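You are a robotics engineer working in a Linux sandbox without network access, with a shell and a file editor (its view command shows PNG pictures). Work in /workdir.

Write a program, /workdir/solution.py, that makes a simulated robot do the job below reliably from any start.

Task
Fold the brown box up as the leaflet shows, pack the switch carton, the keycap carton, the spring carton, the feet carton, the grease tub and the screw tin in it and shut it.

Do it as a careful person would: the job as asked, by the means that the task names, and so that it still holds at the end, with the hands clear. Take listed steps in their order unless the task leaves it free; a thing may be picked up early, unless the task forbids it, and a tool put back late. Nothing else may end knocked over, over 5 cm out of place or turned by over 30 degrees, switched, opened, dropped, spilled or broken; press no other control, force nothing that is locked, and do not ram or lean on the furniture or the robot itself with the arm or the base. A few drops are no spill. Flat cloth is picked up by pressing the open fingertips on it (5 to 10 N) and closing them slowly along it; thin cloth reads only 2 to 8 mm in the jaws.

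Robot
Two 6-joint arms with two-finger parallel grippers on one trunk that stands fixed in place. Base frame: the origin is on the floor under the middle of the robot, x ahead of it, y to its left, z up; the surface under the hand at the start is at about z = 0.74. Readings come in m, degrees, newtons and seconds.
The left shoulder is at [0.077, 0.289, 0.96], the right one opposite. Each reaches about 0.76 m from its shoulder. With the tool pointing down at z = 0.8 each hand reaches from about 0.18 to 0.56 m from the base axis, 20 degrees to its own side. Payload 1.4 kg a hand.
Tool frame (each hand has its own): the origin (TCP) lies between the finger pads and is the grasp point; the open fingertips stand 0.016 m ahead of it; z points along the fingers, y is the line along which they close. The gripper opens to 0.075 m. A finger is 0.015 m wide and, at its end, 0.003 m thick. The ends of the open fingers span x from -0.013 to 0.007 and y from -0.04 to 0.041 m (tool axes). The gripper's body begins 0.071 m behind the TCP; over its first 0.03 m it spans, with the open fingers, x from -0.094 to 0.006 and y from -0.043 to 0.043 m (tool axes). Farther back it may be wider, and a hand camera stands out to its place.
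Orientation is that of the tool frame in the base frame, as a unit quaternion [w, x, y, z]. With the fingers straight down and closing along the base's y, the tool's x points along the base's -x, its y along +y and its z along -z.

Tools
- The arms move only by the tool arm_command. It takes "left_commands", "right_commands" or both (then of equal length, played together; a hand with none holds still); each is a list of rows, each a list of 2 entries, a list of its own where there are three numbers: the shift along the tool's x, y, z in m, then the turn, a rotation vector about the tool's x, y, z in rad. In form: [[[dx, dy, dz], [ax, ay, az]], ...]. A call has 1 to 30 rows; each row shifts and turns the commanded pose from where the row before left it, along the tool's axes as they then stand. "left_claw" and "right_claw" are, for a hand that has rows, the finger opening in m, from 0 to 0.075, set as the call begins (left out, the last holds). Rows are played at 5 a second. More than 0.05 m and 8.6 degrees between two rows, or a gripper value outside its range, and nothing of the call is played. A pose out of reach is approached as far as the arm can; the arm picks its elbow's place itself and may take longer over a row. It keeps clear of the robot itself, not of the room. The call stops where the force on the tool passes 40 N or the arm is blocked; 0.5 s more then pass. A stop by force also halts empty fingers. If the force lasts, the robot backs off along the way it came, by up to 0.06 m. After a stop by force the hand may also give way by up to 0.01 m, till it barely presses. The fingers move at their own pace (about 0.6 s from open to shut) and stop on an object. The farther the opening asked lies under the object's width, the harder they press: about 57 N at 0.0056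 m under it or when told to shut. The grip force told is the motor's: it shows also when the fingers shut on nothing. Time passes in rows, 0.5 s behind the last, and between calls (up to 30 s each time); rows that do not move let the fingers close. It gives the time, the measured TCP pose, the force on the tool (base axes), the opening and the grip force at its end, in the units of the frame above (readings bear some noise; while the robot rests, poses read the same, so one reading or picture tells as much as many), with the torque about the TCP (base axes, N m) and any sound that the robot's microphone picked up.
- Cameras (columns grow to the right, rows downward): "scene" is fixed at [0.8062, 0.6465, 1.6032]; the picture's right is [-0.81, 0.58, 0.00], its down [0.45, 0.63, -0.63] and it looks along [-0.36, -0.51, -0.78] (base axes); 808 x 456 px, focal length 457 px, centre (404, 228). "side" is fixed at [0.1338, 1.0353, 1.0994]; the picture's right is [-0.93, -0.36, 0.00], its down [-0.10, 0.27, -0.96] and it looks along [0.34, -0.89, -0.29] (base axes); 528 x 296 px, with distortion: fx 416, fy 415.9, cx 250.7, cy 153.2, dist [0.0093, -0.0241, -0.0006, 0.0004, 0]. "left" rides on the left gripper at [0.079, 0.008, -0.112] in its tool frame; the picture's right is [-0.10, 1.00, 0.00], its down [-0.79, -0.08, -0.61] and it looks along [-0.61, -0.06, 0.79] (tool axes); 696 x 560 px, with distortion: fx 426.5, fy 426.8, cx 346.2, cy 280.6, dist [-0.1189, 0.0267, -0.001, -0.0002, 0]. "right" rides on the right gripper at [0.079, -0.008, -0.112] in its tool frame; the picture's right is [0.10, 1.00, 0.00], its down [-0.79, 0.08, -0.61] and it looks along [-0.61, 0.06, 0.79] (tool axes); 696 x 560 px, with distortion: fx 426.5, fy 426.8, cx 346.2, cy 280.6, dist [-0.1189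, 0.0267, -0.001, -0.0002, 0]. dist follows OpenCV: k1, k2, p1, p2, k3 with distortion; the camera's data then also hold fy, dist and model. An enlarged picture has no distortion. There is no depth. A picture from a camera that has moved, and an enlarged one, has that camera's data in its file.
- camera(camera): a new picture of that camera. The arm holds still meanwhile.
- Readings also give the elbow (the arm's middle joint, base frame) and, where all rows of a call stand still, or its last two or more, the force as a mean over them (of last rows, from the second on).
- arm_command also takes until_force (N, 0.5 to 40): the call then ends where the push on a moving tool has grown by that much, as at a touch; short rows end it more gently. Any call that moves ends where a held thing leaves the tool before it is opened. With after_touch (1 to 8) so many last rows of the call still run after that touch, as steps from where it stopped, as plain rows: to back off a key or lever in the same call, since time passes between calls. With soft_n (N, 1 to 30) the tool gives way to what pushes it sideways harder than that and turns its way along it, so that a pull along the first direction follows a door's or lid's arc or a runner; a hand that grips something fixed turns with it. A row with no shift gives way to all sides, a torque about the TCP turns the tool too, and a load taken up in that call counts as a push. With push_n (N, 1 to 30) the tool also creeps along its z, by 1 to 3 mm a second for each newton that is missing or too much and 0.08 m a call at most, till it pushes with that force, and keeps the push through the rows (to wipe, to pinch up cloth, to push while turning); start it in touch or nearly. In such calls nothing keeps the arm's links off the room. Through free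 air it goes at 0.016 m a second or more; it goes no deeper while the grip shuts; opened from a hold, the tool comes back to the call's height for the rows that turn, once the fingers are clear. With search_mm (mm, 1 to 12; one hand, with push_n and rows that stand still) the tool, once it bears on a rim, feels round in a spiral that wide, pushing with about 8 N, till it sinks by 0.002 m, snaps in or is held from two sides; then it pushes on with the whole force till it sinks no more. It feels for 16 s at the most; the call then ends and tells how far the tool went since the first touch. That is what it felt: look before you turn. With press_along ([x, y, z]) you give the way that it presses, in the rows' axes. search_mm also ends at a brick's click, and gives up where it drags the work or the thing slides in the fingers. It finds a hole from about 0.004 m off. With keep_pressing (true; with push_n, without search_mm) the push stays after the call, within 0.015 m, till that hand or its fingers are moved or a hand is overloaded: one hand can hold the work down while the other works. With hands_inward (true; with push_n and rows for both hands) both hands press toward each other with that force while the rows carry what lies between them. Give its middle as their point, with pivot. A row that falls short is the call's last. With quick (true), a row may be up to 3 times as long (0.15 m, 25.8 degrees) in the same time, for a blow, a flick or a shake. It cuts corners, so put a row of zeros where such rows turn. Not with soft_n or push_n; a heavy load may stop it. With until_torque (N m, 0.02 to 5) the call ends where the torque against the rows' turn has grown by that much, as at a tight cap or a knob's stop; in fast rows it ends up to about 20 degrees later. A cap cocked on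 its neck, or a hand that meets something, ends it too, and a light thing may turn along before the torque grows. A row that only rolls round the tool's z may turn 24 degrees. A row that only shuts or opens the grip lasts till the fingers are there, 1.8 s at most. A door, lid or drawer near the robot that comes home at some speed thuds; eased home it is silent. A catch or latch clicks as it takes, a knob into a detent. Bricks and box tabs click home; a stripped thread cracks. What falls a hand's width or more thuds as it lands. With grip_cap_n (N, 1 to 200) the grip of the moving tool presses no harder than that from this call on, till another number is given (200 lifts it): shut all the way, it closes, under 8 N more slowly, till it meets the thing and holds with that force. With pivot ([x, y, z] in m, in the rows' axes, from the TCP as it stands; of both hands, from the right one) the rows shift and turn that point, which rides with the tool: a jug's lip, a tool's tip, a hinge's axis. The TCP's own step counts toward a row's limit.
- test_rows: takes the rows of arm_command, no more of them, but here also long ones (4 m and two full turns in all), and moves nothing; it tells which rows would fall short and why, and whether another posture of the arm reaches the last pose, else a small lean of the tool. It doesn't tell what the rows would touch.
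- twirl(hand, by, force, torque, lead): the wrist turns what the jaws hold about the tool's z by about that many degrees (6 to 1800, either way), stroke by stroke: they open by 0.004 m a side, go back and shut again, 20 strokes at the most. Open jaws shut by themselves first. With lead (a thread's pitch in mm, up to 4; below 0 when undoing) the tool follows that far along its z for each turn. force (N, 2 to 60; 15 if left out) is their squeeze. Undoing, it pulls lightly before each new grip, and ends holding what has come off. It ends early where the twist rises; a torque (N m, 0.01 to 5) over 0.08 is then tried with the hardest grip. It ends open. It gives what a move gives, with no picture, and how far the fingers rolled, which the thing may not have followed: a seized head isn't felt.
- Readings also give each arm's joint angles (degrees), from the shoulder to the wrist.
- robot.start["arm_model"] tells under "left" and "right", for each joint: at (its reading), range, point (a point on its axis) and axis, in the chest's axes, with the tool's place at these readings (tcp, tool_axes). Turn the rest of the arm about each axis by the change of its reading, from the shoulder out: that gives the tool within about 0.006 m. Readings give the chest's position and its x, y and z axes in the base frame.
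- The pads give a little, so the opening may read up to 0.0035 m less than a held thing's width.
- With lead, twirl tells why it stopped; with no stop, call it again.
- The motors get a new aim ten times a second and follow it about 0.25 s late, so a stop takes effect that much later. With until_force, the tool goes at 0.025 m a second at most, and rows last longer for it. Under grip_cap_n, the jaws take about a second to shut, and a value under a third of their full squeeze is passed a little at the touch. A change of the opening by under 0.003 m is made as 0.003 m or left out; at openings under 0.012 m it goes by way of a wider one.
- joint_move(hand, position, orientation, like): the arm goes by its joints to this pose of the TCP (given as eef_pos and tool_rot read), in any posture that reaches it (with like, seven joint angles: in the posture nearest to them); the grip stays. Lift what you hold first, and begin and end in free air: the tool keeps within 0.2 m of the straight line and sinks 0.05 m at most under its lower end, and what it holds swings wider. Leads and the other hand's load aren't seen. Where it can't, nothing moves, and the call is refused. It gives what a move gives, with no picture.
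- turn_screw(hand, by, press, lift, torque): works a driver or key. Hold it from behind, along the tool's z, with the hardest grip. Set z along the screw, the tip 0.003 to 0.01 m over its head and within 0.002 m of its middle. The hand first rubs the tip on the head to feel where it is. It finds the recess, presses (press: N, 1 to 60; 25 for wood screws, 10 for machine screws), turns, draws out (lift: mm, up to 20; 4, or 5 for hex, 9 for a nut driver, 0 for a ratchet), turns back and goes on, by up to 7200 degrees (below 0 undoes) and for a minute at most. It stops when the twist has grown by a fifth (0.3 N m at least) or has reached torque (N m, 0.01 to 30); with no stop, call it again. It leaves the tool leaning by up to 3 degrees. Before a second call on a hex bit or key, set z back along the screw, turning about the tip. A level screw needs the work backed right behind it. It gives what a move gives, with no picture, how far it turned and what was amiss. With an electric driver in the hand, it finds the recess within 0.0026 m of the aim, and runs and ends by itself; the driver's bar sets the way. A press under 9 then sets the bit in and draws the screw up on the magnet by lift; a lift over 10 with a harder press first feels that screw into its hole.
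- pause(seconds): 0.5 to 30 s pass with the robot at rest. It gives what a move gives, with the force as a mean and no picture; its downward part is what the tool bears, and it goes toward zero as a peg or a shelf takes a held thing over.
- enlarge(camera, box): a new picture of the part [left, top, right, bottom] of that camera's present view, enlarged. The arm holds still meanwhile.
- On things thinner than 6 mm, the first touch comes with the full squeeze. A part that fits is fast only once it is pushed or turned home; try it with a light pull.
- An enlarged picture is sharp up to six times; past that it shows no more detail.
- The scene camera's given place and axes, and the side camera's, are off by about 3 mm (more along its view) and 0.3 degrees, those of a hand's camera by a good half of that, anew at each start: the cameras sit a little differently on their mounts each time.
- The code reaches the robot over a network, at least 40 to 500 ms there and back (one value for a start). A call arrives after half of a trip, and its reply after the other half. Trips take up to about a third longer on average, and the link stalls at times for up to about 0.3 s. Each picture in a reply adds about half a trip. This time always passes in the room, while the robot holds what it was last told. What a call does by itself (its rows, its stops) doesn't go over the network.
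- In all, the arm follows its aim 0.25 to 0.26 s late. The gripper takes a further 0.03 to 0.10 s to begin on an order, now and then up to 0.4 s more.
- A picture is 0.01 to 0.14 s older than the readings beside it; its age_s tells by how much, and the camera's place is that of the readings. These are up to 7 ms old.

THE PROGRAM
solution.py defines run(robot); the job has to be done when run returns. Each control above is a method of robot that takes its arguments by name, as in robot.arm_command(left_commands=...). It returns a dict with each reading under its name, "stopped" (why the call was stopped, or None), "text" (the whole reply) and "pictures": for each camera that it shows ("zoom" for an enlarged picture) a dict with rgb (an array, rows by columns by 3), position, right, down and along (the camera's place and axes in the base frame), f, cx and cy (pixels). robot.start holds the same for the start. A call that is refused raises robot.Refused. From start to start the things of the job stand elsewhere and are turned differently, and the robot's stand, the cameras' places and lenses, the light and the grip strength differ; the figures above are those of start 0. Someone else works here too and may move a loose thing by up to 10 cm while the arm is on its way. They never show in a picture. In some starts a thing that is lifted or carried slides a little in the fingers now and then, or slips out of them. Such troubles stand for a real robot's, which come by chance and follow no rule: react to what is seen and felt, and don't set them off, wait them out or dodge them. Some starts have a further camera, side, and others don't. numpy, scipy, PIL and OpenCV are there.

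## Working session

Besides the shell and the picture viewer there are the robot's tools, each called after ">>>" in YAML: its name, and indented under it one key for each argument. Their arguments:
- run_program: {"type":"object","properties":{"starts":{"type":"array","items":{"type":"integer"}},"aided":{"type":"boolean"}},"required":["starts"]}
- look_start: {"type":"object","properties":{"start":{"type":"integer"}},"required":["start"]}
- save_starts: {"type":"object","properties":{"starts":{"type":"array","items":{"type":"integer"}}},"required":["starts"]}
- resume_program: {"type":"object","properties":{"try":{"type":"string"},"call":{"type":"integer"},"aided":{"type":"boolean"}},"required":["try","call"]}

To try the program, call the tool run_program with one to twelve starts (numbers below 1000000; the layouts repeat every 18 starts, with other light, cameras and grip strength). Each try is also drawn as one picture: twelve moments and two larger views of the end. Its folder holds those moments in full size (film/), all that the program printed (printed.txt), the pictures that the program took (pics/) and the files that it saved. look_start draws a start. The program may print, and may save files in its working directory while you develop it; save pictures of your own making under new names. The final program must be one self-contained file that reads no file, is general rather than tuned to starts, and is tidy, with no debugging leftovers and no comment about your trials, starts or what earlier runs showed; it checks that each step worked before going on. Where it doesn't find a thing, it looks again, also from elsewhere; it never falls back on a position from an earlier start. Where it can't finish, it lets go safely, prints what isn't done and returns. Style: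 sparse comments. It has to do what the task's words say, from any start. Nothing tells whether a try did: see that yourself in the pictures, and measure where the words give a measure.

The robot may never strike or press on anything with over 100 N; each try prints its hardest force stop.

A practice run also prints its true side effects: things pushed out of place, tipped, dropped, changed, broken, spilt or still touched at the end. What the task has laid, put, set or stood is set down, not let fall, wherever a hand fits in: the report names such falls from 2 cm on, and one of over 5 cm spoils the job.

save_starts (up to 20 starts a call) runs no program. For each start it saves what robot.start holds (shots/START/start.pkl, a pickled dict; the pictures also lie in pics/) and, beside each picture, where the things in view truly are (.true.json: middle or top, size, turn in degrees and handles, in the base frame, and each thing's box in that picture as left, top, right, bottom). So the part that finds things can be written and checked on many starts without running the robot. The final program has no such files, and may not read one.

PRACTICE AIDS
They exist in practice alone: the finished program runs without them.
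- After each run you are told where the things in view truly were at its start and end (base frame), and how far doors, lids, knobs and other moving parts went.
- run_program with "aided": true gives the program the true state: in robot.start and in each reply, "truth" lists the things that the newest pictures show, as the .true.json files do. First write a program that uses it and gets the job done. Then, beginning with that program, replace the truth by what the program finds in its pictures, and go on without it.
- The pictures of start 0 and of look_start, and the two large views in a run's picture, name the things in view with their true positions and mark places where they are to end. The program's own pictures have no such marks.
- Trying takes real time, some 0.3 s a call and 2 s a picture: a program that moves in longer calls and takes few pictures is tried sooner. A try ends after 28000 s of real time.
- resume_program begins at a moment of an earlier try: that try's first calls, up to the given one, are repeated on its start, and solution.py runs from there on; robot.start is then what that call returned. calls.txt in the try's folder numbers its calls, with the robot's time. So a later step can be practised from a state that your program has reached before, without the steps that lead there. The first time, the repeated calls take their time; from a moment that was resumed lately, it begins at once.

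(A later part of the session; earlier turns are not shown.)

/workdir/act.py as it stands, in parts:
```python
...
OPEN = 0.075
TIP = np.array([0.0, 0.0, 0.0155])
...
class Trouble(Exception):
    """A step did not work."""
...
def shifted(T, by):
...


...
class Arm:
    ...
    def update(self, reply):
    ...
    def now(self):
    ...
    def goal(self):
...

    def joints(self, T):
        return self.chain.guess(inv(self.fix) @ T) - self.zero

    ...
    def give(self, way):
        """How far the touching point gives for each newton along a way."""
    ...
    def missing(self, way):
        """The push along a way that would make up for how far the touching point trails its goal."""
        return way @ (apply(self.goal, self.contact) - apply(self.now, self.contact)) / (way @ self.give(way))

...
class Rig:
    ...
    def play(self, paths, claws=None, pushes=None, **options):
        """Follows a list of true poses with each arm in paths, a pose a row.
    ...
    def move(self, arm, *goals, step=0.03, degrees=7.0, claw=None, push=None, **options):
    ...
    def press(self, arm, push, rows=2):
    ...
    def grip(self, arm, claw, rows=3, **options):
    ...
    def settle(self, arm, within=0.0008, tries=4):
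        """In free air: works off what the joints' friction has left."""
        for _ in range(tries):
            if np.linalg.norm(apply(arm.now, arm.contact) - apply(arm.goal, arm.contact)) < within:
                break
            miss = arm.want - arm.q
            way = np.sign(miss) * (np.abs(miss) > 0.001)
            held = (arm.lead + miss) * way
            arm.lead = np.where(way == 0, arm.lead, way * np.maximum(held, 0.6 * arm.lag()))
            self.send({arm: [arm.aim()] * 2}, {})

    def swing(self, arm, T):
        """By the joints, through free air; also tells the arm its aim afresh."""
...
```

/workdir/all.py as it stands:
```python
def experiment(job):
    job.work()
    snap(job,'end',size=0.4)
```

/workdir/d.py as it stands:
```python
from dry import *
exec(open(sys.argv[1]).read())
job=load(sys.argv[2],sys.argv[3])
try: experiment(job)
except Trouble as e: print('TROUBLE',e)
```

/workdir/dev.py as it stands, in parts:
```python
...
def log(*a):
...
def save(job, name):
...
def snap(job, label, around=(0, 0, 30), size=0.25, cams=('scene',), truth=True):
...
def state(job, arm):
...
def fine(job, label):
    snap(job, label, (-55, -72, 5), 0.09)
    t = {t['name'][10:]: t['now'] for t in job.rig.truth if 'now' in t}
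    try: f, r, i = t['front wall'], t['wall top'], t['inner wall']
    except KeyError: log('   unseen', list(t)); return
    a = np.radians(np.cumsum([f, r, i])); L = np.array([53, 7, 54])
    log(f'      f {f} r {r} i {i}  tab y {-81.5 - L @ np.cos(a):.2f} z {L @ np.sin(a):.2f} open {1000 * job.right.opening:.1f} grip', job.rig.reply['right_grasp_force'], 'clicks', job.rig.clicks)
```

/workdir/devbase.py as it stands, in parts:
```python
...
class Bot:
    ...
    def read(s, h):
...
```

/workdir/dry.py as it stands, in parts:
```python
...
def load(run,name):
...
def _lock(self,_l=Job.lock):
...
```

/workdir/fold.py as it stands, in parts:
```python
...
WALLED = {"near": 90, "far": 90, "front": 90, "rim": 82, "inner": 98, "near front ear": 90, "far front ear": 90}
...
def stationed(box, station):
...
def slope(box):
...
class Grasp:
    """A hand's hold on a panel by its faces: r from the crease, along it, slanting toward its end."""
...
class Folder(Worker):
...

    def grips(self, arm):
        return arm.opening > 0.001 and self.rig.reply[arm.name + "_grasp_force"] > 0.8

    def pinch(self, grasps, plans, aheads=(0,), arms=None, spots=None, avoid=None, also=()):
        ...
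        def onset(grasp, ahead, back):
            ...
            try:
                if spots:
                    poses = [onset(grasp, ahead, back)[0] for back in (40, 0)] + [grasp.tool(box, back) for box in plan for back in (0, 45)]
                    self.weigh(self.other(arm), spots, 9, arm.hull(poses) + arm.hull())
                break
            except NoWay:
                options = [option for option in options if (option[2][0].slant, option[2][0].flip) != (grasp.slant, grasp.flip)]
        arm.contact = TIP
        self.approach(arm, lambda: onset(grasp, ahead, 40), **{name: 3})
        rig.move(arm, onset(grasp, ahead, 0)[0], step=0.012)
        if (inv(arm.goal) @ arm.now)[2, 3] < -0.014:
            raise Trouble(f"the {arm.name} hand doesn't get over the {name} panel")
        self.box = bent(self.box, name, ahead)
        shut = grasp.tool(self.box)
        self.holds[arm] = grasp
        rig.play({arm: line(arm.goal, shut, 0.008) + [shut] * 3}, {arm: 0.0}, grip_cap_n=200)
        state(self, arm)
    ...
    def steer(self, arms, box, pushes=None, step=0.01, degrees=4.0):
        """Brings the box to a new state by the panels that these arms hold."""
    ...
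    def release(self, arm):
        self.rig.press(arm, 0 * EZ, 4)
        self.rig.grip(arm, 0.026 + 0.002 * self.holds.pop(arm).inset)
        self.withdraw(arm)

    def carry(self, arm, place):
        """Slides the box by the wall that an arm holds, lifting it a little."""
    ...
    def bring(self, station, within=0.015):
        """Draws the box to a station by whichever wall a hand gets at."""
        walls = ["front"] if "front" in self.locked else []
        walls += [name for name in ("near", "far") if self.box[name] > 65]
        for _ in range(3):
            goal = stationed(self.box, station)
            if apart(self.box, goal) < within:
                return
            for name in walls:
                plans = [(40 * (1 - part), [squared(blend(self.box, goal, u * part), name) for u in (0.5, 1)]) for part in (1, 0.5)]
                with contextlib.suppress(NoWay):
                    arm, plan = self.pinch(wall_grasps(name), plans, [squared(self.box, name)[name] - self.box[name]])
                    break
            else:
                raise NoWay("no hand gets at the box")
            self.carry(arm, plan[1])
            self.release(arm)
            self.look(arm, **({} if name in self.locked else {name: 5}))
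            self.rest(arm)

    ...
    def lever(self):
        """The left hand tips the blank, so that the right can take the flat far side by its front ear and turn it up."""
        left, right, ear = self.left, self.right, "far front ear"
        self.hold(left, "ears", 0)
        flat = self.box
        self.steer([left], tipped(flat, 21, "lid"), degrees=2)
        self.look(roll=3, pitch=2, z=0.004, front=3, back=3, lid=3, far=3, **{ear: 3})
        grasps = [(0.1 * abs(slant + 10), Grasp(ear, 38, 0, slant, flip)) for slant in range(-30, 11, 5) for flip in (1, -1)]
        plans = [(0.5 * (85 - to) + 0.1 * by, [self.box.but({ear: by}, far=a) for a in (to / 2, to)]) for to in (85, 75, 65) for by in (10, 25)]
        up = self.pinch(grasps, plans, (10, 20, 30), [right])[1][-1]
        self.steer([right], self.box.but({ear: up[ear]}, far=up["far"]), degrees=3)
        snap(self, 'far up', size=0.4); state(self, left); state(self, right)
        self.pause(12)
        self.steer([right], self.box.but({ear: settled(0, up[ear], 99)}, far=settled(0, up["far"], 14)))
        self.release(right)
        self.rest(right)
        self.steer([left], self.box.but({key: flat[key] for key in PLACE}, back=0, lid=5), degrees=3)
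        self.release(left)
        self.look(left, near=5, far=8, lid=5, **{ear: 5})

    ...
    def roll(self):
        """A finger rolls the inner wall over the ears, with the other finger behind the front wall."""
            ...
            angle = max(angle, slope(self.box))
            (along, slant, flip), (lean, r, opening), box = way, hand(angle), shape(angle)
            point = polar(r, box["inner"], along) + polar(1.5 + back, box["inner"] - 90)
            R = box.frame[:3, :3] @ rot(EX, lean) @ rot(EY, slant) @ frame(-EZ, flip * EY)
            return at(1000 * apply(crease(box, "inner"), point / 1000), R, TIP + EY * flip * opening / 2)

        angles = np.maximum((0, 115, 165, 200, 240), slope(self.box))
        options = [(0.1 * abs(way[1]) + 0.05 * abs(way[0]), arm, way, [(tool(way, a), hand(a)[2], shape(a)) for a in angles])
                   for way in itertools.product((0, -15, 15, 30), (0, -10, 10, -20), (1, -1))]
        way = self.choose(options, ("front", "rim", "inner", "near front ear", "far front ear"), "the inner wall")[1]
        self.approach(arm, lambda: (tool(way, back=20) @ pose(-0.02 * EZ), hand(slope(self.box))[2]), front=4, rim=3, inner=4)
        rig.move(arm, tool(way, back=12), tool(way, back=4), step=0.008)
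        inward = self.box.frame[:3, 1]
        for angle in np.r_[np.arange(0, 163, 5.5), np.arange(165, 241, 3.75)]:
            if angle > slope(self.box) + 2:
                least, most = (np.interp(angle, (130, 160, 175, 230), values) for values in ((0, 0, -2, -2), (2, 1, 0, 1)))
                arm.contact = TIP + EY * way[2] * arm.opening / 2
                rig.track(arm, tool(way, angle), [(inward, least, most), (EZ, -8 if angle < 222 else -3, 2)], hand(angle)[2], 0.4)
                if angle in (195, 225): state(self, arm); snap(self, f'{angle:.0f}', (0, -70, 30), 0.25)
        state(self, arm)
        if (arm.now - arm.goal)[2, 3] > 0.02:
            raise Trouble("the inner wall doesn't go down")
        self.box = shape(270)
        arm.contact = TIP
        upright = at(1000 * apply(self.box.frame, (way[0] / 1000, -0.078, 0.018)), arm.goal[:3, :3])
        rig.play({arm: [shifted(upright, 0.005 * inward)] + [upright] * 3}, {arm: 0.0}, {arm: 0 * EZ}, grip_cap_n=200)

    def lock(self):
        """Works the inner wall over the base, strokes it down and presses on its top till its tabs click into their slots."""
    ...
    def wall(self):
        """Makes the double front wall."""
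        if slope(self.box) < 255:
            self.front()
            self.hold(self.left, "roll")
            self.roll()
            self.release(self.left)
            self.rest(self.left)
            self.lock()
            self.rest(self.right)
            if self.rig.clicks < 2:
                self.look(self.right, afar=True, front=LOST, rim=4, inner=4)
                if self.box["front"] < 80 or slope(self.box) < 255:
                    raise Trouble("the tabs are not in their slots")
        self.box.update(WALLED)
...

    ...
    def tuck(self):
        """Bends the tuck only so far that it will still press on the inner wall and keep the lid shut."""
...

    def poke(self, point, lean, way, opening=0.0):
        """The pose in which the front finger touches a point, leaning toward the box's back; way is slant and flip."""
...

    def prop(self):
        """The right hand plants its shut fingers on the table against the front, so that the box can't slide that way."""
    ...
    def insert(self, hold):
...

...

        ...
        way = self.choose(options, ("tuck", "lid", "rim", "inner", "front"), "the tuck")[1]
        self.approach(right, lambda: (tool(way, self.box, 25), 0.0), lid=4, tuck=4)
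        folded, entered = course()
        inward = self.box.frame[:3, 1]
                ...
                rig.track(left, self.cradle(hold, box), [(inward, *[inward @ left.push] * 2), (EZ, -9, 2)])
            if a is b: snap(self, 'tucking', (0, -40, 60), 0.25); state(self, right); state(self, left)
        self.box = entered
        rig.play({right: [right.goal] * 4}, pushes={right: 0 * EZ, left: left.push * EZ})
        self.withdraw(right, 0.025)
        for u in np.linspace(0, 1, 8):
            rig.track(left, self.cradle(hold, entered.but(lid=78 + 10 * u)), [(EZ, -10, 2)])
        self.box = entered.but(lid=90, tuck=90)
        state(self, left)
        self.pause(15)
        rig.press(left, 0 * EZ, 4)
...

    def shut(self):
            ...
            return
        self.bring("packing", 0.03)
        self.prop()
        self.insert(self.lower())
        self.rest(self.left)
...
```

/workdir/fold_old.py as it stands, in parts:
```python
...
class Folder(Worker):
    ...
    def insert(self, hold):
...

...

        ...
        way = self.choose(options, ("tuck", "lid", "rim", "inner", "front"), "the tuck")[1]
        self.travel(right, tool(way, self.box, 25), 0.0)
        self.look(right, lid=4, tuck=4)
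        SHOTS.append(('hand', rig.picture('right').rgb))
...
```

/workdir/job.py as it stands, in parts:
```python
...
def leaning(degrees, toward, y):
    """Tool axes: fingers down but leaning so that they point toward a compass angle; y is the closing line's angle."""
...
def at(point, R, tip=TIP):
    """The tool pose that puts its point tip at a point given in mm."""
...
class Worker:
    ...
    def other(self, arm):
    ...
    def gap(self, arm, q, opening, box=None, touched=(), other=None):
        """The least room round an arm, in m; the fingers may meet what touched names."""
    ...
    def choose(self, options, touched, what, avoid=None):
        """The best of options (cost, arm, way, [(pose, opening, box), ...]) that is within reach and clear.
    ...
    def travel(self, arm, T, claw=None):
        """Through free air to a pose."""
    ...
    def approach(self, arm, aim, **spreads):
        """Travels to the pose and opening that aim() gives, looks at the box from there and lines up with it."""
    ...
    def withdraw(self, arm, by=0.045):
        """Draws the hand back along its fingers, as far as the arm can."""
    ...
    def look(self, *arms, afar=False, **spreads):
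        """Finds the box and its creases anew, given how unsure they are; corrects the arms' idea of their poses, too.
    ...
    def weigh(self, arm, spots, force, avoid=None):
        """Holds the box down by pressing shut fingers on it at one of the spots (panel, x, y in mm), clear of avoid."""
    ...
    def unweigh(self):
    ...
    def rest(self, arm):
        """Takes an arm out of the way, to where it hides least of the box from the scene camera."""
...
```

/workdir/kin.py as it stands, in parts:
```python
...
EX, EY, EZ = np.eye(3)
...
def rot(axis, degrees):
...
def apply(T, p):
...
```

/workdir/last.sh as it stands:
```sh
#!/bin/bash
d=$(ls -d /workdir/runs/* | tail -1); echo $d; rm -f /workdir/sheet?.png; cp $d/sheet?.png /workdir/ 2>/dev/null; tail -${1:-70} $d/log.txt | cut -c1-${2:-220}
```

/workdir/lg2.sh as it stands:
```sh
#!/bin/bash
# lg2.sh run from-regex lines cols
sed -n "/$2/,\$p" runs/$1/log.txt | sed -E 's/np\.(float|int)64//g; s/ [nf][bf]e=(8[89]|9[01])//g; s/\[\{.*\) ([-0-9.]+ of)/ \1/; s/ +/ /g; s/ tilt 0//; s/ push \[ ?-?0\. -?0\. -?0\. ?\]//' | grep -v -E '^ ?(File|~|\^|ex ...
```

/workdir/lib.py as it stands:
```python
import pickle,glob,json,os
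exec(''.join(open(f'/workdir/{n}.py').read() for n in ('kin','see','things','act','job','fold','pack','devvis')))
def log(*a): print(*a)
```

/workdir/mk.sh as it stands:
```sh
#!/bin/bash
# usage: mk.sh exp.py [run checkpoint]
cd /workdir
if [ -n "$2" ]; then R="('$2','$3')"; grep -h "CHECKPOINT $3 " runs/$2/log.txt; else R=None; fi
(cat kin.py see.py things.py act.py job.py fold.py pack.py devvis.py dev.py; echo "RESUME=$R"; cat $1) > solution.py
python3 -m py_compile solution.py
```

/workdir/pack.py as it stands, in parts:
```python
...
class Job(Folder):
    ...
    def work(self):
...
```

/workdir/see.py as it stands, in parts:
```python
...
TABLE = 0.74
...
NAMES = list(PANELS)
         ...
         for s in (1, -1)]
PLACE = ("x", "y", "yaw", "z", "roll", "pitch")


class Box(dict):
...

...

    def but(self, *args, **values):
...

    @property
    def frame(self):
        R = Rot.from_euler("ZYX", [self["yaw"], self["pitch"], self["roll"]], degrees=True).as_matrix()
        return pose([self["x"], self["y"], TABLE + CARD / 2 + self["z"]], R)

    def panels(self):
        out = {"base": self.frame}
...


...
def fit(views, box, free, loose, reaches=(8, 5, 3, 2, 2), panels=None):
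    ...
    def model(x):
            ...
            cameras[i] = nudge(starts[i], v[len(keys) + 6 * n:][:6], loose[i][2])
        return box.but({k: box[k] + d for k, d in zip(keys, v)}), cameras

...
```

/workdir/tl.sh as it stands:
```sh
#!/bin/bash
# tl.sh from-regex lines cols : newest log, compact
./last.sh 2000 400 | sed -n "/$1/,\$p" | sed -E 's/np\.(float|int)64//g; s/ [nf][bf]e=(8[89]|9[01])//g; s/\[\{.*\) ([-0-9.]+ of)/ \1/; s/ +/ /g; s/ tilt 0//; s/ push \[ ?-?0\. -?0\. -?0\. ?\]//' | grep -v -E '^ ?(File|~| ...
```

```bash
cd /workdir && sed -n '183,234p' pack.py; ./lg2.sh 073_start2 'CHECKPOINT 12' 34 190
```

```text
    def let_go(self):
        """Lowers the box, opens both hands and takes them out of the way."""
        rig, arms = self.rig, (self.right, self.left)
        for arm in list(self.holds)[:1]:
            if abs(self.box["roll"]) > 5 and not arm.adrift:
                with contextlib.suppress(Trouble):
                    self.steer([arm], self.box.but(z=0, roll=0, pitch=0), degrees=2)
        self.box = self.box.but(z=0, roll=0, pitch=0, **{name: 90 for name in NAMES[1:] if self.box[name] > 110})
        self.weight, self.holds = None, {}
        for arm in arms:
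            arm.load = arm.load[:0]
            with contextlib.suppress(Trouble):
                rig.press(arm, 0 * EZ, 4)
                rig.grip(arm, min(arm.opening + 0.02, OPEN), grip_cap_n=200)
        for arm in arms:
            with contextlib.suppress(Trouble):
                if arm.adrift:
                    rig.swing(arm, arm.now)
                if self.gap(arm, arm.q, arm.claw) < 0.025 or arm.now[2, 3] < TABLE + 0.06:
                    self.withdraw(arm)
        for arm in arms + arms[:1]:
            with contextlib.suppress(Trouble):
                self.rest(arm)

    def work(self):
        ears, lid = [name for name in NAMES if name.endswith("ear")], ["back", "lid", "tuck"]
        steps = [("finding the blank", self.survey, []), ("raising the sides", self.sides, ["near", "far"]),
                 ("folding the ears in", self.ears, ears), ("making the front wall", self.wall, ["near", "front", "rim", "inner"]),
                 ("raising the lid", self.back, lid), ("folding the wings", self.wings, lid + ["near wing", "far wing"]),
                 ("folding the tuck", self.tuck, lid)]
        steps += [(f"packing the {name}", functools.partial(self.pack, name), []) for name in SIZES]
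        steps += [("shutting the box", self.shut, lid)]
        for i, (what, step, creases) in enumerate(steps):
            if i < self.first: continue  # dev
            for attempt in range(5):
                try:
                    if attempt and i:
                        spreads = {name: 4 if name in ("rim", "inner", "lid") else LOST for name in creases if name not in self.locked}
                        self.look(*[self.left, self.right] * bool(spreads), afar=True, **spreads)
                    step()
                    break
                except Trouble as trouble:
                    print(f"Trouble {what}: {trouble}.")
                    log('TROUBLE', what, trouble); snap(self, 'trouble', size=0.5); state(self, self.left); state(self, self.right)
                    if STRICT: raise  # dev
                    self.let_go()
            else:
                print("Not done: " + ", ".join(step[0] for step in steps[i:]) + ".")
                return
            self.first = i + 1; save(self, str(i))  # dev
            if i == self.last: return  # dev
        print("The box is folded, packed and shut.")
CHECKPOINT 12 call 709
choose the foot of the box right (0, 1, 40) 5.7 of 15
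look 712 0.70/107 0.51/78 [-0.4 1.1 0.8] err 1.6 -2.5 -0.8 
choose the lid's back left (-10, 1, 66) -5.5 of 11
[21] lower 23 | x 0.3819 y 0.1031 yaw -3.5 z 0.742 front=90 inner=99 rim=80 back=85 lid=43
 left tip [-2.2 66.4 72.2] lag [-2.2 -0.4 -0.7] push [-0. -2.3 0.7] F [ 0.2 3.1 -0.9] open 68.2 grip 0.7
choose the tuck right (0, 1) -7.5 of 5
astray {'back': 10, 'lid': 10, 'tuck': 10}
look 766 0.51/30 0.69/28 [-0. 0.1 0. ] err 1.8 -1.0 -0.4 back=100/90 lid=75/68 tuck=64/62
[22] tucking | x 0.3829 y 0.1002 yaw -3.5 z 0.741 rim=80 tuck=79 front=90 inner=99 back=90 lid=76
 right tip [ -0.4 -87.6 39. ] lag [ -0.4 -13.2 -18. ] push [0. 6. 2.] F [ 1. -8.3 -4.8] open 0.0 grip 19.0
 left tip [-2.7 48.8 59.4] lag [-2.7 6.3 4.5] push [ 0. -4.2 -9. ] F [-1. 7.8 13.4] open 67.6 grip 0.0
 left tip [-2.2 49.7 58.3] lag [-2.2 9.6 14.8] push [ 0. 0. -10.] F [-3. 6.4 21.3] open 67.4 grip 0.1
astray {'back': 10}
look 826 0.31/58 err 3.4 4.4 -3.4 back=84/52 lid=82/53 tuck=90/38
TROUBLE shutting the box the box doesn't look as expected
[23] trouble | x 0.3763 y 0.0948 yaw -1.8 z 0.741 near wing=88 tuck=38 lid=53 near=89 back=52 rim=79
 left tip [-170.8 48.5 233.3] lag [-3.5 2.2 0.3] F [ 0.5 0.5 -0.8] open 68.0 grip 0.0
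 right tip [ -64.1 -325.3 191.9] lag [-2.1 2.1 -1.1] F [ 0.6 0. -0.4] open 0.0 grip 18.9
choose a place to look from left [[-0.2531 0.8884 0.383 0.27 ]
 [ 0. 6.2 of 347
choose a place to look from right [[-0.5987 -0.7915 0.1228 0.3 ]
 [-0. -7.6 of 364
look 839 0.61/106 0.57/69 0.57/176 [-0.7 -0.3 0.5] err 1.9 -2.8 -1.1 back=53/? lid=52/53 tuck=37/38
choose the foot of the box right (0, 1, 40) 7.6 of 15
look 842 0.78/87 0.52/85 [0.7 0.6 2.4] err 1.7 -2.4 -1.0 
choose the lid's back left (0, 1, 66) -7.5 of 14
[24] lower 23 | x 0.3783 y 0.0939 yaw -3.0 z 0.742 front=90 inner=100 rim=79 back=85 lid=62
 left tip [-1. 58.4 65.8] lag [-1. -0.3 -2. ] push [-0. -1.5 0.6] F [ 0.5 1.7 -0.8] open 68.0 grip 1.0
choose the tuck right (0, 1) -7.5 of 5
look 896 0.39/28 0.85/27 [-0.3 0.8 0.2] err 1.7 -2.1 -0.8 lid=70/72 tuck=36/38
[25] tucking | x 0.3801 y 0.1005 yaw -2.8 z 0.741 tuck=74 rim=79 back=86 lid=78 inner=100 front=90
 right tip [ 0.5 -64.9 81.7] lag [ 0.5 -2.3 -0.8] push [-0. 3.9 0.9] F [-1.3 -6.2 0.5] open 0.0 grip 40.2
 left tip [-1.4 57.5 58.8] lag [-1.4 5.2 -1.8] push [-0. -2.8 1.9] F [-1.3 4.6 -1.1] open 68.2 grip 1.3
```

```bash
cd /workdir && cat v.py | head -30; python3 v.py 073_start2 766
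```

```text
import sys
from lib import *
def loadlook(run,n):
    d=pickle.load(open(f'/workdir/runs/{run}/look{n}.pkl','rb')); views=[]
    for v in d['views']:
        V=View.__new__(View); V.rgb=cv2.imdecode(v['rgb'],1); V.T=v['T']; V.f=v['f']; V.centre=v['centre']; V.dist=v['dist']; V.hidden=cv2.imdecode(v['hidden'],0)
        V.size=np.array(V.rgb.shape[1::-1]); V.light=cv2.GaussianBlur(np.log(V.rgb.astype(np.float32)+12),(0,0),0.7); views.append(V)
    return views,Box(d['box']),d
if __name__=='__main__':
    ims=[]
    for n in sys.argv[2:]:
        views,box,d=loadlook(sys.argv[1],n); ims+=[overlay(v,box) for v in views]
    tile(ims,'tmp.png',2,0.9)
```

View /workdir/tmp.png

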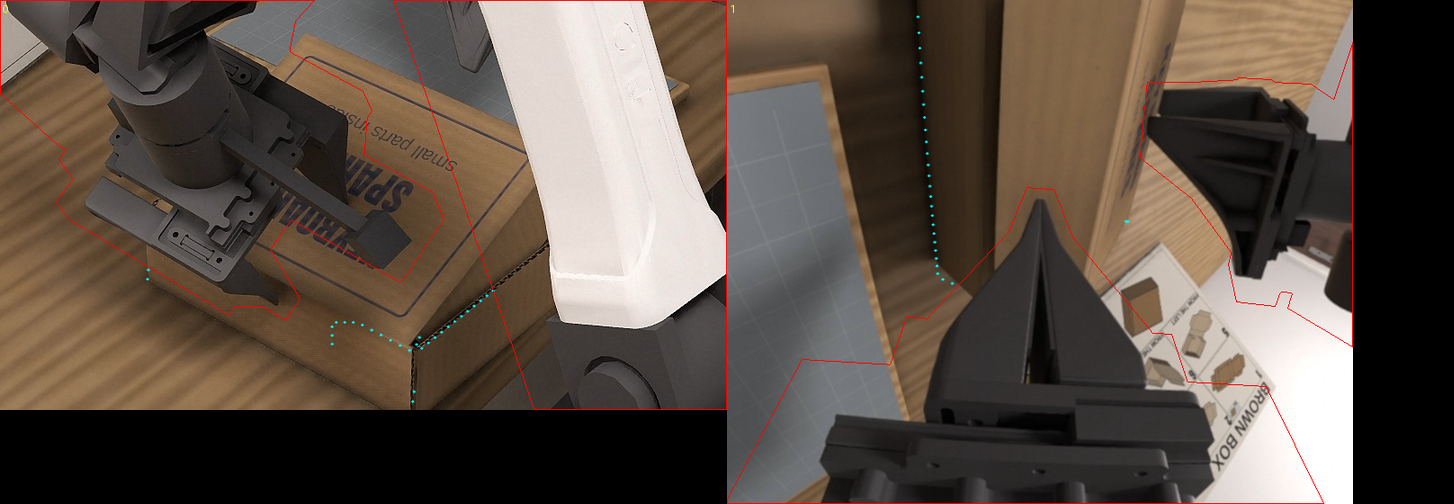

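```bash
cd /workdir && cat > p2.py <<'E'
import re
def sub(fn, old, new, count=1):
    s = open(fn).read()
    assert s.count(old) >= 1, (fn, old[:60])
    assert count != 1 or s.count(old) == 1, (fn, 'many', old[:60])
    open(fn, 'w').write(s.replace(old, new))
def redef(fn, name, new):
    s = open(fn).read()
    m = re.search(rf'^( *)def {name}\(', s, re.M); ind = m[1]
    e = re.search(rf'\n\n(?=\n|{ind}(def |@))', s[m.start():]) 
    end = m.start() + e.start() if e else len(s.rstrip('\n'))
    open(fn, 'w').write(s[:m.start()] + new.strip('\n') + s[end:])
E
cat > p3.py <<'E'
from p2 import *
sub('see.py', 'PLACE = ("x", "y", "yaw", "z", "roll", "pitch")\n', 'PLACE = ("x", "y", "yaw", "z", "roll", "pitch")\nSTOPS = {"front": 91, "back": 91}\n')
sub('see.py', 'box.but({k: box[k] + d for k, d in zip(keys, v)}), cameras', 'box.but({k: min(box[k] + d, STOPS.get(k, 360)) for k, d in zip(keys, v)}), cameras')
sub('act.py', '''    def joints(self, T):''', '''    @property
    def miss(self):
        """Where the touching point is, seen from its goal."""
        return apply(self.now, self.contact) - apply(self.goal, self.contact)

    def joints(self, T):''')
sub('act.py', 'return way @ (apply(self.goal, self.contact) - apply(self.now, self.contact)) / (way @ self.give(way))', 'return -way @ self.miss / (way @ self.give(way))')
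sub('act.py', 'np.linalg.norm(apply(arm.now, arm.contact) - apply(arm.goal, arm.contact)) < within', 'np.linalg.norm(arm.miss) < within')
sub('fold.py', 'lambda: onset(grasp, ahead, 40), **{name: 3})', 'lambda: onset(grasp, ahead, 40), **self.doubt(name, 3))')
sub('fold.py', 'self.look(arm, **({} if name in self.locked else {name: 5}))', 'self.look(arm, **self.doubt(name, 5))')
sub('fold.py', '    def grips(self, arm):', '''    def doubt(self, name, degrees):
        return {} if name in self.locked else {name: degrees}

    def grips(self, arm):''')
sub('fold.py', 'itertools.product((0, -15, 15, 30), (0, -10, 10, -20), (1, -1))]', 'itertools.product((0, -15, 15), (0, -10, 10, -20), (1, -1))]')
sub('fold.py', '''        rig.play({arm: [shifted(upright, 0.005 * inward)] + [upright] * 3}, {arm: 0.0}, {arm: 0 * EZ}, grip_cap_n=200)
''', '''        self.holds[arm] = Grasp("front", 18, way[0], way[1], way[2], 3.5)
        rig.play({arm: [shifted(upright, 0.005 * inward)] + [upright] * 3}, {arm: 0.0}, {arm: 0 * EZ}, grip_cap_n=200)
''')
redef('fold.py', 'lock', '''
    def clamp(self):
        """Works the inner wall over the base and holds it lightly, with the hand slanting away from the far end."""
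        rig, arm, B, grasp = self.rig, self.right, self.box.frame, self.holds[self.right]

        def tool(slant, inward=0.0, lean=0.0, height=12.0):
            return B @ at((min(grasp.along, 0) - 12, inward - 78, height), rot(EX, lean) @ rot(EY, slant) @ frame(-EZ, grasp.flip * EY))

        options = [(0.5 * slant + lean, arm, (slant, lean), [(tool(slant, 8, lean), 0.028, self.box), (tool(slant), 0.009, self.box)])
                   for slant in (-40, -35, -30) for lean in (-11, -8, -5)]
        slant, lean = self.choose(options, list(WALLED) + ["base", "table"], "the front wall")[1]
        for _ in range(4):
            # Jaws that shut at a tilt lift the inner wall as they right themselves.
            rig.move(arm, tool(slant, 7, 0, 14), tool(slant, 8, lean), degrees=4, claw=0.028, push=-2 * EZ)
            rig.play({arm: [tool(slant, 4, lean)] + [tool(slant, 0, lean)] * 4}, {arm: 0.0})
            state(self, arm)
            rig.move(arm, tool(slant), degrees=3)
            state(self, arm); fine(self, 'in')
            if arm.opening < 0.0099:
                break
        else:
            raise Trouble("the inner wall doesn't pass over the base")
        rig.grip(arm, 0.0, 6, grip_cap_n=8)
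        rig.press(arm, -8 * EZ, 3)
        self.box.update(WALLED, rim=70, inner=110)
        self.look(x=0.012, yaw=4)

    def seat(self):
        """The left hand presses on the wall's top till the tabs click into their slots; the right lets go under that load."""
        rig, arm = self.rig, self.left

        def tool(way, lift=0.0):
            return self.box.frame @ at((way[0], -76, 56 + lift), leaning(*way[1:]))

        ways = itertools.product((86, 76), (0, 10, 20), range(-180, 180, 45), range(-180, 180, 30))
        options = [(0.5 * way[1] + 6 * abs(math.sin(math.radians(way[3]))), arm, way, [(tool(way, lift), 0, self.box) for lift in (0, 35)])
                   for way in ways]
        way = self.choose(options, list(WALLED), "the top of the front wall")[1]
        arm.contact = TIP
        for _ in range(3):
            self.approach(arm, lambda: (tool(way, 35), 0.0))
            rig.move(arm, tool(way, 9), step=0.008)
            rig.settle(arm)
            rig.move(arm, tool(way), step=0.003)
            self.weight = arm
            for force in (8, 22):
                if arm.miss[2] > -0.012:
                    rig.press(arm, -force * EZ, 5)
            state(self, arm); fine(self, 'top')
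            if arm.miss[2] > -0.012:
                break
            self.unweigh()
        else:
            raise Trouble("the left hand slips off the front wall")
        self.release(self.right)
        fine(self, 'let go')
        if rig.clicks < 2:
            rig.press(arm, -30 * EZ, 4)
            state(self, arm); fine(self, 'harder')
        self.unweigh()
''')
sub('fold.py', '''            self.roll()
            self.release(self.left)
            self.rest(self.left)
            self.lock()
            self.rest(self.right)
''', '''            self.rig.clicks = 0
            self.roll()
            self.release(self.left)
            self.rest(self.left)
            save(self, 'rolled')  # dev
            self.clamp()
            self.seat()
            self.rest(self.right)
            self.rest(self.left)
''')
sub('fold.py', 'self.rig.grip(arm, 0.026 + 0.002 * self.holds.pop(arm).inset)', 'self.rig.grip(arm, 0.026 + 0.002 * self.holds.pop(arm).inset, grip_cap_n=200)')
sub('fold.py', '''        self.approach(right, lambda: (tool(way, self.box, 25), 0.0), lid=4, tuck=4)
''', '''        self.travel(right, tool(way, self.box, 25), 0.0)
''')
sub('fold.py', '''state(self, right); state(self, left)
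        self.box = entered
''', '''state(self, right); state(self, left)
            if inward @ right.miss < -0.011:
                raise Trouble("the tuck doesn't go in")
        self.box = entered
''')
sub('fold.py', '''        self.box = entered.but(lid=90, tuck=90)
        state(self, left)
''', '''        state(self, left)
        if left.miss[2] > 0.01:
            raise Trouble("the lid doesn't go down")
        self.box = entered.but(lid=90, tuck=90)
''')
sub('fold.py', '''            return
        self.bring("packing", 0.03)
        self.prop()''', '''            return
        self.tuck()
        self.unhand()
        self.bring("packing", 0.03)
        self.prop()''')
sub('pack.py', '''        for arm in list(self.holds)[:1]:
''', '''        if list(self.holds) == [self.right] and slope(self.box) > 255 and "front" not in self.locked:
            # An inner wall that springs back would clamp the fingers, and the box would rise with them.
            with contextlib.suppress(Trouble):
                self.weigh(self.left, [("lid", x, 160) for x in (0, -50, 50)], 9)
                self.release(self.right)
        for arm in list(self.holds)[:1]:
''')
E
python3 p3.py; sed -n '163,182p' pack.py; sed -n '38,62p' pack.py; grep -n "def fine" -A8 dev.py | head -3; cat dry.py | head -80 | cut -c1-200
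```

```text
    def pack(self, name):
        if self.right in self.holds:
            self.carry(self.right, stationed(self.box, "packing"))
            self.release(self.right)
            self.look(self.right)
        for _ in range(4):
            self.bring("packing", 0.025)
            self.stocktake()
            self.stock = BOARD + 0.002
            if name in self.packed:
                return
            if name not in self.loose:
                raise Trouble(f"the {name} is nowhere to be seen")
            held = self.take(name)
            if held:
                self.stow(*held)
        raise Trouble(f"the {name} doesn't get into the box")

    # ------------------------------------------------------------ the whole job

    def stocktake(self):
        """Looks, from one place after another, for the things whose place isn't known."""
        arm = self.right
        places = [((400, -130, 950), 0, 0), ((380, 30, 930), 10, 45), ((460, -170, 920), 15, 20), None,
                  ((330, -280, 950), 0, -20), ((300, -60, 950), 0, 30), ((480, -30, 930), 25, 35), ((420, 110, 950), 20, 50)]
        for place in places:
            missing = [name for name in SIZES if name not in self.known()]
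            if not missing:
                return
            T = self.home(arm) if place is None else at(place[0], leaning(place[1], place[2], place[2] + 90))
            if self.gap(arm, arm.joints(T), OPEN) < 0.01:
                continue
            self.travel(arm, T, OPEN)
            view = self.rig.picture("right") if place else self.rig.picture("scene", np.array([0.46, -0.05, TABLE]), 0.5)
            for name in missing:
                found = [thing for thing in find_things(view, name)
                         if all(np.linalg.norm(thing.middle - other.middle) > 0.024 for other in self.known().values())]
                if name == ROUND[0] and ROUND[1] in missing:
                    found = sorted(found[:2], key=lambda thing: shine(view, thing)) if len(found) > 1 else []
                elif name == ROUND[1] and ROUND[0] not in self.known():
                    found = []
                if found:
                    self.note(found[0])
            keep(self, view)

108:def fine(job, label):
109-    snap(job, label, (-55, -72, 5), 0.09)
110-    t = {t['name'][10:]: t['now'] for t in job.rig.truth if 'now' in t}
import pickle,time,sys
exec(''.join(open(f'/workdir/{n}.py').read() for n in ('kin','see','things','act','job','fold','pack','devvis')))
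QUIET=False; ROWS=4
def log(*a):
    if not QUIET: print(*[str(x).replace('np.float64','').replace('np.int64','')[:70] for x in a])
def snap(*a,**k): pass
state=tilt=check=save=keep=snap
def _send(self,aims,claws,**o):
    for a,c in claws.items(): a.claw=c; a.opening=max(c,0.002)
    for a in aims: a.q=a.want.copy(); a.told=aims[a][-1]
Rig.send=_send
def _swing(self,arm,T): arm.q=arm.plan([T])[0]; arm.restart(); arm.adrift=False
Rig.swing=_swing
Rig.call=lambda self,*a,**k: None
Job.look=lambda self,*a,**k: None
Job.grips=lambda self,arm: True
_s=pickle.load(open('/workdir/shots/4/start.pkl','rb'))
def fresh(box,seed=None):
    class R: start=_s
    job=Job(R); job.box=box
    for a in (job.left,job.right):
        if seed is not None: a.zero=np.radians(np.random.default_rng(seed+(a is job.left)*999).normal(size=6)*[0.5,0.8,1,1.5,1,1.5])
        job.rig.swing(a,job.home(a))
    return job
EARS={n:89 for n in NAMES if n.endswith(' ear')}
def load(run,name):
    d=pickle.load(open(f'/workdir/runs/{run}/ck_{name}.pkl','rb'))
    class Fake: start=d['start']
    job=Job(Fake)
    for n,a in job.rig.arms.items(): a.__dict__.update(d['arms'][n])
    for n,T in d['fixed'].items(): job.rig.fixed[n].T=T
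    for k,(kind,v) in d['job'].items(): setattr(job,k,Box(v) if kind=='Box' else job.rig.arms[v] if kind=='Arm' else Grasp(*v) if kind=='Grasp' else {n:Thing(*t) for n,t in v.items()} if kind=='Things
    return job
WHY=['body/table','fingers/table','bones/table','platform','far','stock','card/body','card/bones','card/fingers','self','oh/hand','oh/bones','ob/hand','ob/bones']+['thing']*6
_choose=Worker.choose
def _verbose(self,options,touched,what,avoid=None):
    try: return _choose(self,options,touched,what,avoid)
    except Trouble:
        if QUIET or not what: raise
        rows=[]
        for cost,arm,way,keys in options:
            rooms=[arm.room(arm.joints(T)) for T,_,_ in keys]
            rows.append((-min(rooms),len(rows),arm,way,keys,rooms))
        for _,_,arm,way,keys,rooms in sorted(rows)[:ROWS]:
            g=[]
            for T,o,b in keys:
                v=self.gap(arm,arm.joints(T),o,b,touched,avoid); g.append(f'{1000*v:.0f}'+(':'+WHY[self.why] if v<0.006 else ''))
            print('   ',arm.name,str(way)[:50].replace('np.float64',''),np.round(rooms).astype(int),' '.join(g))
        raise
Worker.choose=_verbose
Rig.clicks=2
def _lock(self,_l=Job.lock):
    _l(self); self.rig.clicks=2
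Job.lock=_lock

_route=Worker.route
def _timed(self,arm,goal,opening):
    t=time.time(); p=_route(self,arm,goal,opening)
    if not QUIET: print('      route',arm.name,len(p),'rows, direct',len(stride(arm.want,goal,0.028)),round(time.time()-t,1),'s')
    return p
Worker.route=_timed

def put_things(job,n):
    T=json.load(open(f'/workdir/shots/{n}/pics/000_scene.true.json')); T=T if isinstance(T,list) else T['things']
    for t in T:
        if t['name'] in SIZES: job.loose[t['name']]=Thing(t['name'],pose(t['centre'],rot(EZ,t['yaw'])))
import json
def _spot(self,name,near):
    if name not in self.loose: self.note(self._placed)
    return True
Job.spot=_spot
_berth=Job.berth
Job.first, Job.last, STRICT = 0, 99, True
Job.check_holds=lambda self: None
def _b(self,thing,turn,lean,*a):
    own=_berth(self,thing,turn,lean,*a); self._placed=own.at(self.box.frame@own.T); self._w=thing.width(turn); return own
Job.berth=_b
_grip=Rig.grip
def _g(self,arm,claw,rows=3,**o):
    _grip(self,arm,claw,rows,**o)
```

```bash
cd /workdir && cat > p3.py <<'E'
from p2 import *
sub('pack.py', '''        if self.right in self.holds:
            self.carry(self.right, stationed(self.box, "packing"))
            self.release(self.right)
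            self.look(self.right)
        for _ in range(4):''', '''        self.unhand()
        for _ in range(4):''')
sub('fold.py', '''    def poke(self, point''', '''    def unhand(self):
        """The right hand leaves the box where it is to be packed and shut."""
        if self.right in self.holds:
            self.carry(self.right, stationed(self.box, "packing"))
            self.release(self.right)
            self.look(self.right)

    def poke(self, point''')
redef('pack.py', 'let_go', '''
    def let_go(self):
        """Opens both hands and takes them out of the way; the one that holds the box down lowers it and goes last."""
        rig = self.rig
        if list(self.holds) == [self.right] and "front" not in self.locked:
            # An inner wall that springs back would clamp the fingers, and the box would rise with them.
            with contextlib.suppress(Trouble):
                self.weigh(self.left, [("lid", x, 160) for x in (0, -50, 50)], 9)
        last = self.weight or next(iter(self.holds), self.left)
        arms = (self.other(last), last)
        self.box = self.box.but({name: 90 for name in NAMES[1:] if self.box[name] > 110})
        for arm in arms:
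            if arm is last and arm in self.holds and abs(self.box["roll"]) > 5 and not arm.adrift:
                with contextlib.suppress(Trouble):
                    self.steer([arm], self.box.but(z=0, roll=0, pitch=0), degrees=2)
            self.holds.pop(arm, None)
            arm.load = arm.load[:0]
            with contextlib.suppress(Trouble):
                rig.press(arm, 0 * EZ, 4)
                rig.grip(arm, min(arm.opening + 0.02, OPEN), grip_cap_n=200)
            with contextlib.suppress(Trouble):
                if arm.adrift:
                    rig.swing(arm, arm.now)
                if self.gap(arm, arm.q, arm.claw) < 0.025 or arm.now[2, 3] < TABLE + 0.06:
                    self.withdraw(arm)
        self.box, self.weight = self.box.but(z=0, roll=0, pitch=0), None
        for arm in arms + arms[:1]:
            with contextlib.suppress(Trouble):
                self.rest(arm)
''')
sub('dry.py', '''def _lock(self,_l=Job.lock):
    _l(self); self.rig.clicks=2
Job.lock=_lock''', '''def _seat(self,_l=Job.seat):
    self.rig.clicks=2; _l(self)
Job.seat=_seat''')
sub('dry.py', 'state=tilt=', 'fine=state=tilt=')
sub('dev.py', "    t = {t['name'][10:]: t['now'] for t in job.rig.truth if 'now' in t}", "    t = {t['name'][10:]: t['now'] for t in getattr(job.rig, 'truth', None) or [] if 'now' in t}")
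sub('dev.py', "    snap(job, label, (-55, -72, 5), 0.09)", "    snap(job, label, (0, -72, 30), 0.28)")
sub('dev.py', "    except KeyError: log('   unseen', list(t)); return", "    except KeyError: return")
E
python3 p3.py; cat > e83.py <<'E'
def experiment(job):
    job.wall(); print(job.holds, job.weight)
E
python3 d.py e83.py 073_start3 2 | tail -12; cat > e84.py <<'E'
def experiment(job):
    global STRICT
    STRICT=True
    job.last = 4
    job.work()
    fine(job, 'end')
E
./mk.sh e84.py 073_start3 2
```

```text
choose the inner panel right ((30, 20, 30, -1), 20, [{'x': 0.385, 'y' 1.5 of 244
      route right 22 rows, direct 19 0.7 s
      route right 15 rows, direct 14 0.3 s
choose the inner wall right (-15, 0, 1) -6.1 of 9
      route right 11 rows, direct 10 0.2 s
      route left 17 rows, direct 16 0.3 s
choose the front wall right (-40, -11) -38.5 of 9
choose the top of the front wall left (76, 0, -180, 150) -4.0 of 193
      route left 18 rows, direct 17 0.3 s
      route right 22 rows, direct 14 1.1 s
      route left 18 rows, direct 17 0.3 s
{} None
CHECKPOINT 2 call 288
```

>>> resume_program:
  try: "073_start3"
  call: 288
  aided: true

```text
start 3: the program ran to its end; ended at 983 s after 204 calls; force stops 0; side effects: parcel front is still touched; parcel inner is still touched; picture: runs/077_start3/film.png
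truly, at the start (base frame, m): brown box middle [0.459, 0.234, 0.741], turned -11.0 degrees; switch carton middle [0.357, -0.086, 0.762], turned -91.0 degrees; brown box inside top [0.46, 0.236, 0.743], turned -11.0 degrees; keycap carton middle [0.45, -0.168, 0.763], turned -91.0 degrees; spring carton middle [0.547, -0.089, 0.761], turned -91.0 degrees; feet carton middle [0.355, -0.166, 0.761], turned -91.0 degrees; grease tub middle [0.452, -0.088, 0.762], turned -91.0 degrees; screw tin middle [0.545, -0.169, 0.761], turned -91.0 degrees; brown box left front ear middle [0.314, 0.152, 0.741], turned to -0.0 degrees (shut 90.0, open 0.0); spare parts board middle [0.451, -0.128, 0.746], turned -91.0 degrees; brown box inner wall middle [0.429, 0.069, 0.741], turned to -0.0 degrees (shut 90.0, open 0.0); brown box wall top middle [0.434, 0.098, 0.741], turned to -0.0 degrees (shut 90.0, open 0.0); brown box front wall middle [0.439, 0.127, 0.741], turned to -0.0 degrees (shut 90.0, open 0.0); brown box left side middle [0.333, 0.258, 0.741], turned to 0.0 degrees (shut 90.0, open 0.0); brown box right front ear middle [0.565, 0.105, 0.741], turned to -0.0 degrees (shut 90.0, open 0.0); brown box left back ear middle [0.353, 0.363, 0.741], turned to 0.0 degrees (shut 90.0, open 0.0)
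truly, at the end (base frame, m): brown box middle [0.403, 0.113, 0.741], turned -1.0 degrees; switch carton middle [0.357, -0.086, 0.762], turned -91.0 degrees; brown box inside top [0.403, 0.115, 0.743], turned -1.0 degrees; keycap carton middle [0.45, -0.168, 0.763], turned -91.0 degrees; spring carton middle [0.547, -0.089, 0.761], turned -91.0 degrees; feet carton middle [0.355, -0.166, 0.761], turned -91.0 degrees; grease tub middle [0.452, -0.088, 0.762], turned -91.0 degrees; screw tin middle [0.545, -0.169, 0.761], turned -91.0 degrees; brown box inner wall middle [0.402, 0.038, 0.769], turned to 99.6 degrees (shut 90.0, open 0.0); brown box front wall middle [0.402, 0.031, 0.768], turned to 90.0 degrees (shut 90.0, open 0.0); brown box wall top middle [0.402, 0.035, 0.795], turned to 80.9 degrees (shut 90.0, open 0.0); brown box left front ear middle [0.329, 0.035, 0.769], turned to 89.6 degrees (shut 90.0, open 0.0); brown box right front ear middle [0.474, 0.034, 0.769], turned to 89.6 degrees (shut 90.0, open 0.0); brown box left side middle [0.301, 0.114, 0.768], turned to 88.9 degrees (shut 90.0, open 0.0); brown box right side middle [0.505, 0.112, 0.768], turned to 88.9 degrees (shut 90.0, open 0.0); brown box left back ear middle [0.331, 0.192, 0.769], turned to 90.0 degrees (shut 90.0, open 0.0)
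truly, parts that move: brown box left front ear turns from 90 (shut) to 0 (open) degrees: -0 at the start, -18.8 to 151.3 on the way, 89.6 at the end; brown box inner wall turns from 90 (shut) to 0 (open) degrees: -0 at the start, -0 to 112.7 on the way, 99.6 at the end; brown box wall top turns from 90 (shut) to 0 (open) degrees: -0 at the start, -0.9 to 81.5 on the way, 80.9 at the end; brown box front wall turns from 90 (shut) to 0 (open) degrees: -0 at the start, -0.1 to 90.6 on the way, 90 at the end; brown box left side turns from 90 (shut) to 0 (open) degrees: 0 at the start, 0 to 144.4 on the way, 88.9 at the end; brown box right front ear turns from 90 (shut) to 0 (open) degrees: -0 at the start, -27.5 to 151.3 on the way, 89.6 at the end; brown box left back ear turns from 90 (shut) to 0 (open) degrees: 0 at the start, -19.1 to 151.7 on the way, 90 at the end; brown box left lid wing turns from 90 (shut) to 0 (open) degrees: 0 at the start, 0 to 1 on the way, 0.6 at the end
```

```bash
cd /workdir && ./tl.sh 'choose the inner wall' 60 170
```

```text
choose the inner wall right (0, -10, 1) -6.0 of 8
look 366 0.71/257 0.60/127 [1.1 0.1 2.1] err -9.0 7.0 0.7 front=47/49 rim=-1/-1 inner=9/1
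 right tip [ 1.5 -51.7 53.8] lag [ 1.5 -3.7 4.7] push [ 0. 0.4 -5.8] F [-0.3 -3.2 8.7] open 47.9 grip 0.2
[1] 195 | x 0.4064 y 0.1063 yaw 1.2 z 0.741 rim=72 inner=26 front=90 near=92 ffe=96
 right tip [ 0.8 -48.6 28.6] lag [ 0.8 1.2 -1.6] push [-0. -0.2 -3. ] F [-2.2 -2.1 3.1] open 38.2 grip 0.9
[2] 225 | x 0.4064 y 0.1063 yaw 1.1 z 0.741 inner=63 rim=75 front=89 near=92
 right tip [ -0.3 -54.4 21. ] lag [-0.3 -0. 0.4] push [-0. -0.6 -2.8] F [-3.2 -2.1 2.8] open 31.3 grip 4.6
CHECKPOINT rolled call 415
choose the front wall right (-40, -11) -38.5 of 9
 right tip [ -6.5 -61.7 21.5] lag [ 5.5 16.3 9.5] push [ 0. 0. -2.] F [-0.1 0. 4.6] open 8.8 grip 53.4
 right tip [-12.4 -74.1 11.4] lag [-0.4 3.9 -0.6] push [ 0. 0. -2.] F [-0.3 1.4 0.3] open 8.3 grip 52.7
[3] in | x 0.3918 y 0.1131 yaw 1.8 z 0.743 tilt 1 front=90 inner=113 rim=67 near=88 far=88
 f 90.1 r 67.4 i 112.6 tab y -75.03 z 1.68 open 8.3 grip 52.7 clicks 0
look 422 0.64/246 err -9.7 7.3 0.6 
choose the top of the front wall left (86, 0, -180, 150) -4.4 of 234
look 425 0.73/260 0.49/41 [-0.5 0.6 0.2] err -9.3 6.9 0.8 
 left tip [ 87.7 -75.3 54. ] lag [ 1.7 0.7 -2. ] push [ 0. 0. -22.] F [-0. -0.9 21.1] open 0.0 grip 39.1
[4] top | x 0.3896 y 0.1096 yaw 1.7 z 0.742 front=90 inner=106 rim=74 far=88 near=88
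 f 89.9 r 73.9 i 106.3 tab y -74.96 z 0.95 open 9.2 grip 10.7 clicks 0
 TEXT 441 heard: click, click
[5] let go | x 0.3895 y 0.1097 yaw 1.8 z 0.742 rim=82 inner=98 front=90 far=89 near=89
 f 89.6 r 81.5 i 97.6 tab y -73.73 z 0.10 open 33.2 grip 0.1 clicks 2
look 449 0.59/268 err -9.7 7.3 0.7 
CHECKPOINT 3 call 449
choose the front panel right ((22, 0, 20, -1), 0, [{'x': 0.39, 'y': 0 -5.5 of 11
look 452 0.64/268 0.53/62 [-0.3 0.2 0.9] err -9.6 7.2 0.7 
 right tip [ -0.9 -77. 22. ] lag [-0.9 1. -0. ] F [-0.6 -0.6 1.4] open 8.7 grip 53.5
 right tip [ 0.6 -77.3 23.1] lag [0.6 0.7 1.8] push [-0.1 -0.2 1.5] F [-0.4 0.1 -1.6] open 8.7 grip 52.7
look 466 0.58/265 err -9.4 7.3 0.7 
look 468 0.57/286 err -8.9 11.5 0.5 back=-1/? lid=-1/? tuck=-0/?
choose the tuck panel left ((24, 0, -45, 1), 10, [{'x': ( 2.5 of 117
look 472 0.58/265 1.00/3 [ 0. -0.1 0.5] err -10.5 11.1 0.5 tuck=0/1
 left tip [ -2.7 308.1 17.4] lag [-2.7 -2.8 -0.5] F [-0.6 2. -0.8] open 2.0 grip 52.8
[6] back up | x 0.4025 y 0.1118 yaw -0.5 z 0.742 tilt 1 inner=99 front=90 rim=81 tuck=6 lid=10 near=89
 left tip [ 1.3 43.7 229.4] lag [ 1.3 -5.6 2.8] push [-0. -0.6 2. ] F [ 0. 1.5 -1.8] open 2.0 grip 52.7
 right tip [ -3.3 -79.3 20.2] lag [-3.3 -1.3 -1.1] push [ 0. 0. -10.] F [-2.3 -2.3 11. ] open 8.7 grip 53.1
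choose a place to look from left [[-0.6634 0.6428 0.383 0.27 ]
 [ 0. -2.9 of 356
look 491 0.58/221 0.72/164 [-2. -0.1 -0.2] err -10.2 8.1 0.1 back=36/? lid=27/? tuck=-1/?
CHECKPOINT 4 call 491
[7] end | x 0.4027 y 0.1128 yaw -0.6 z 0.741 inner=100 front=90 rim=81 near=89 far=89
 f 90.0 r 80.9 i 99.6 tab y -75.06 z 0.11 open 8.7 grip 52.7 clicks 2
```

```bash
cd /workdir && ./mk.sh all.py
```

```text
(no output)
```

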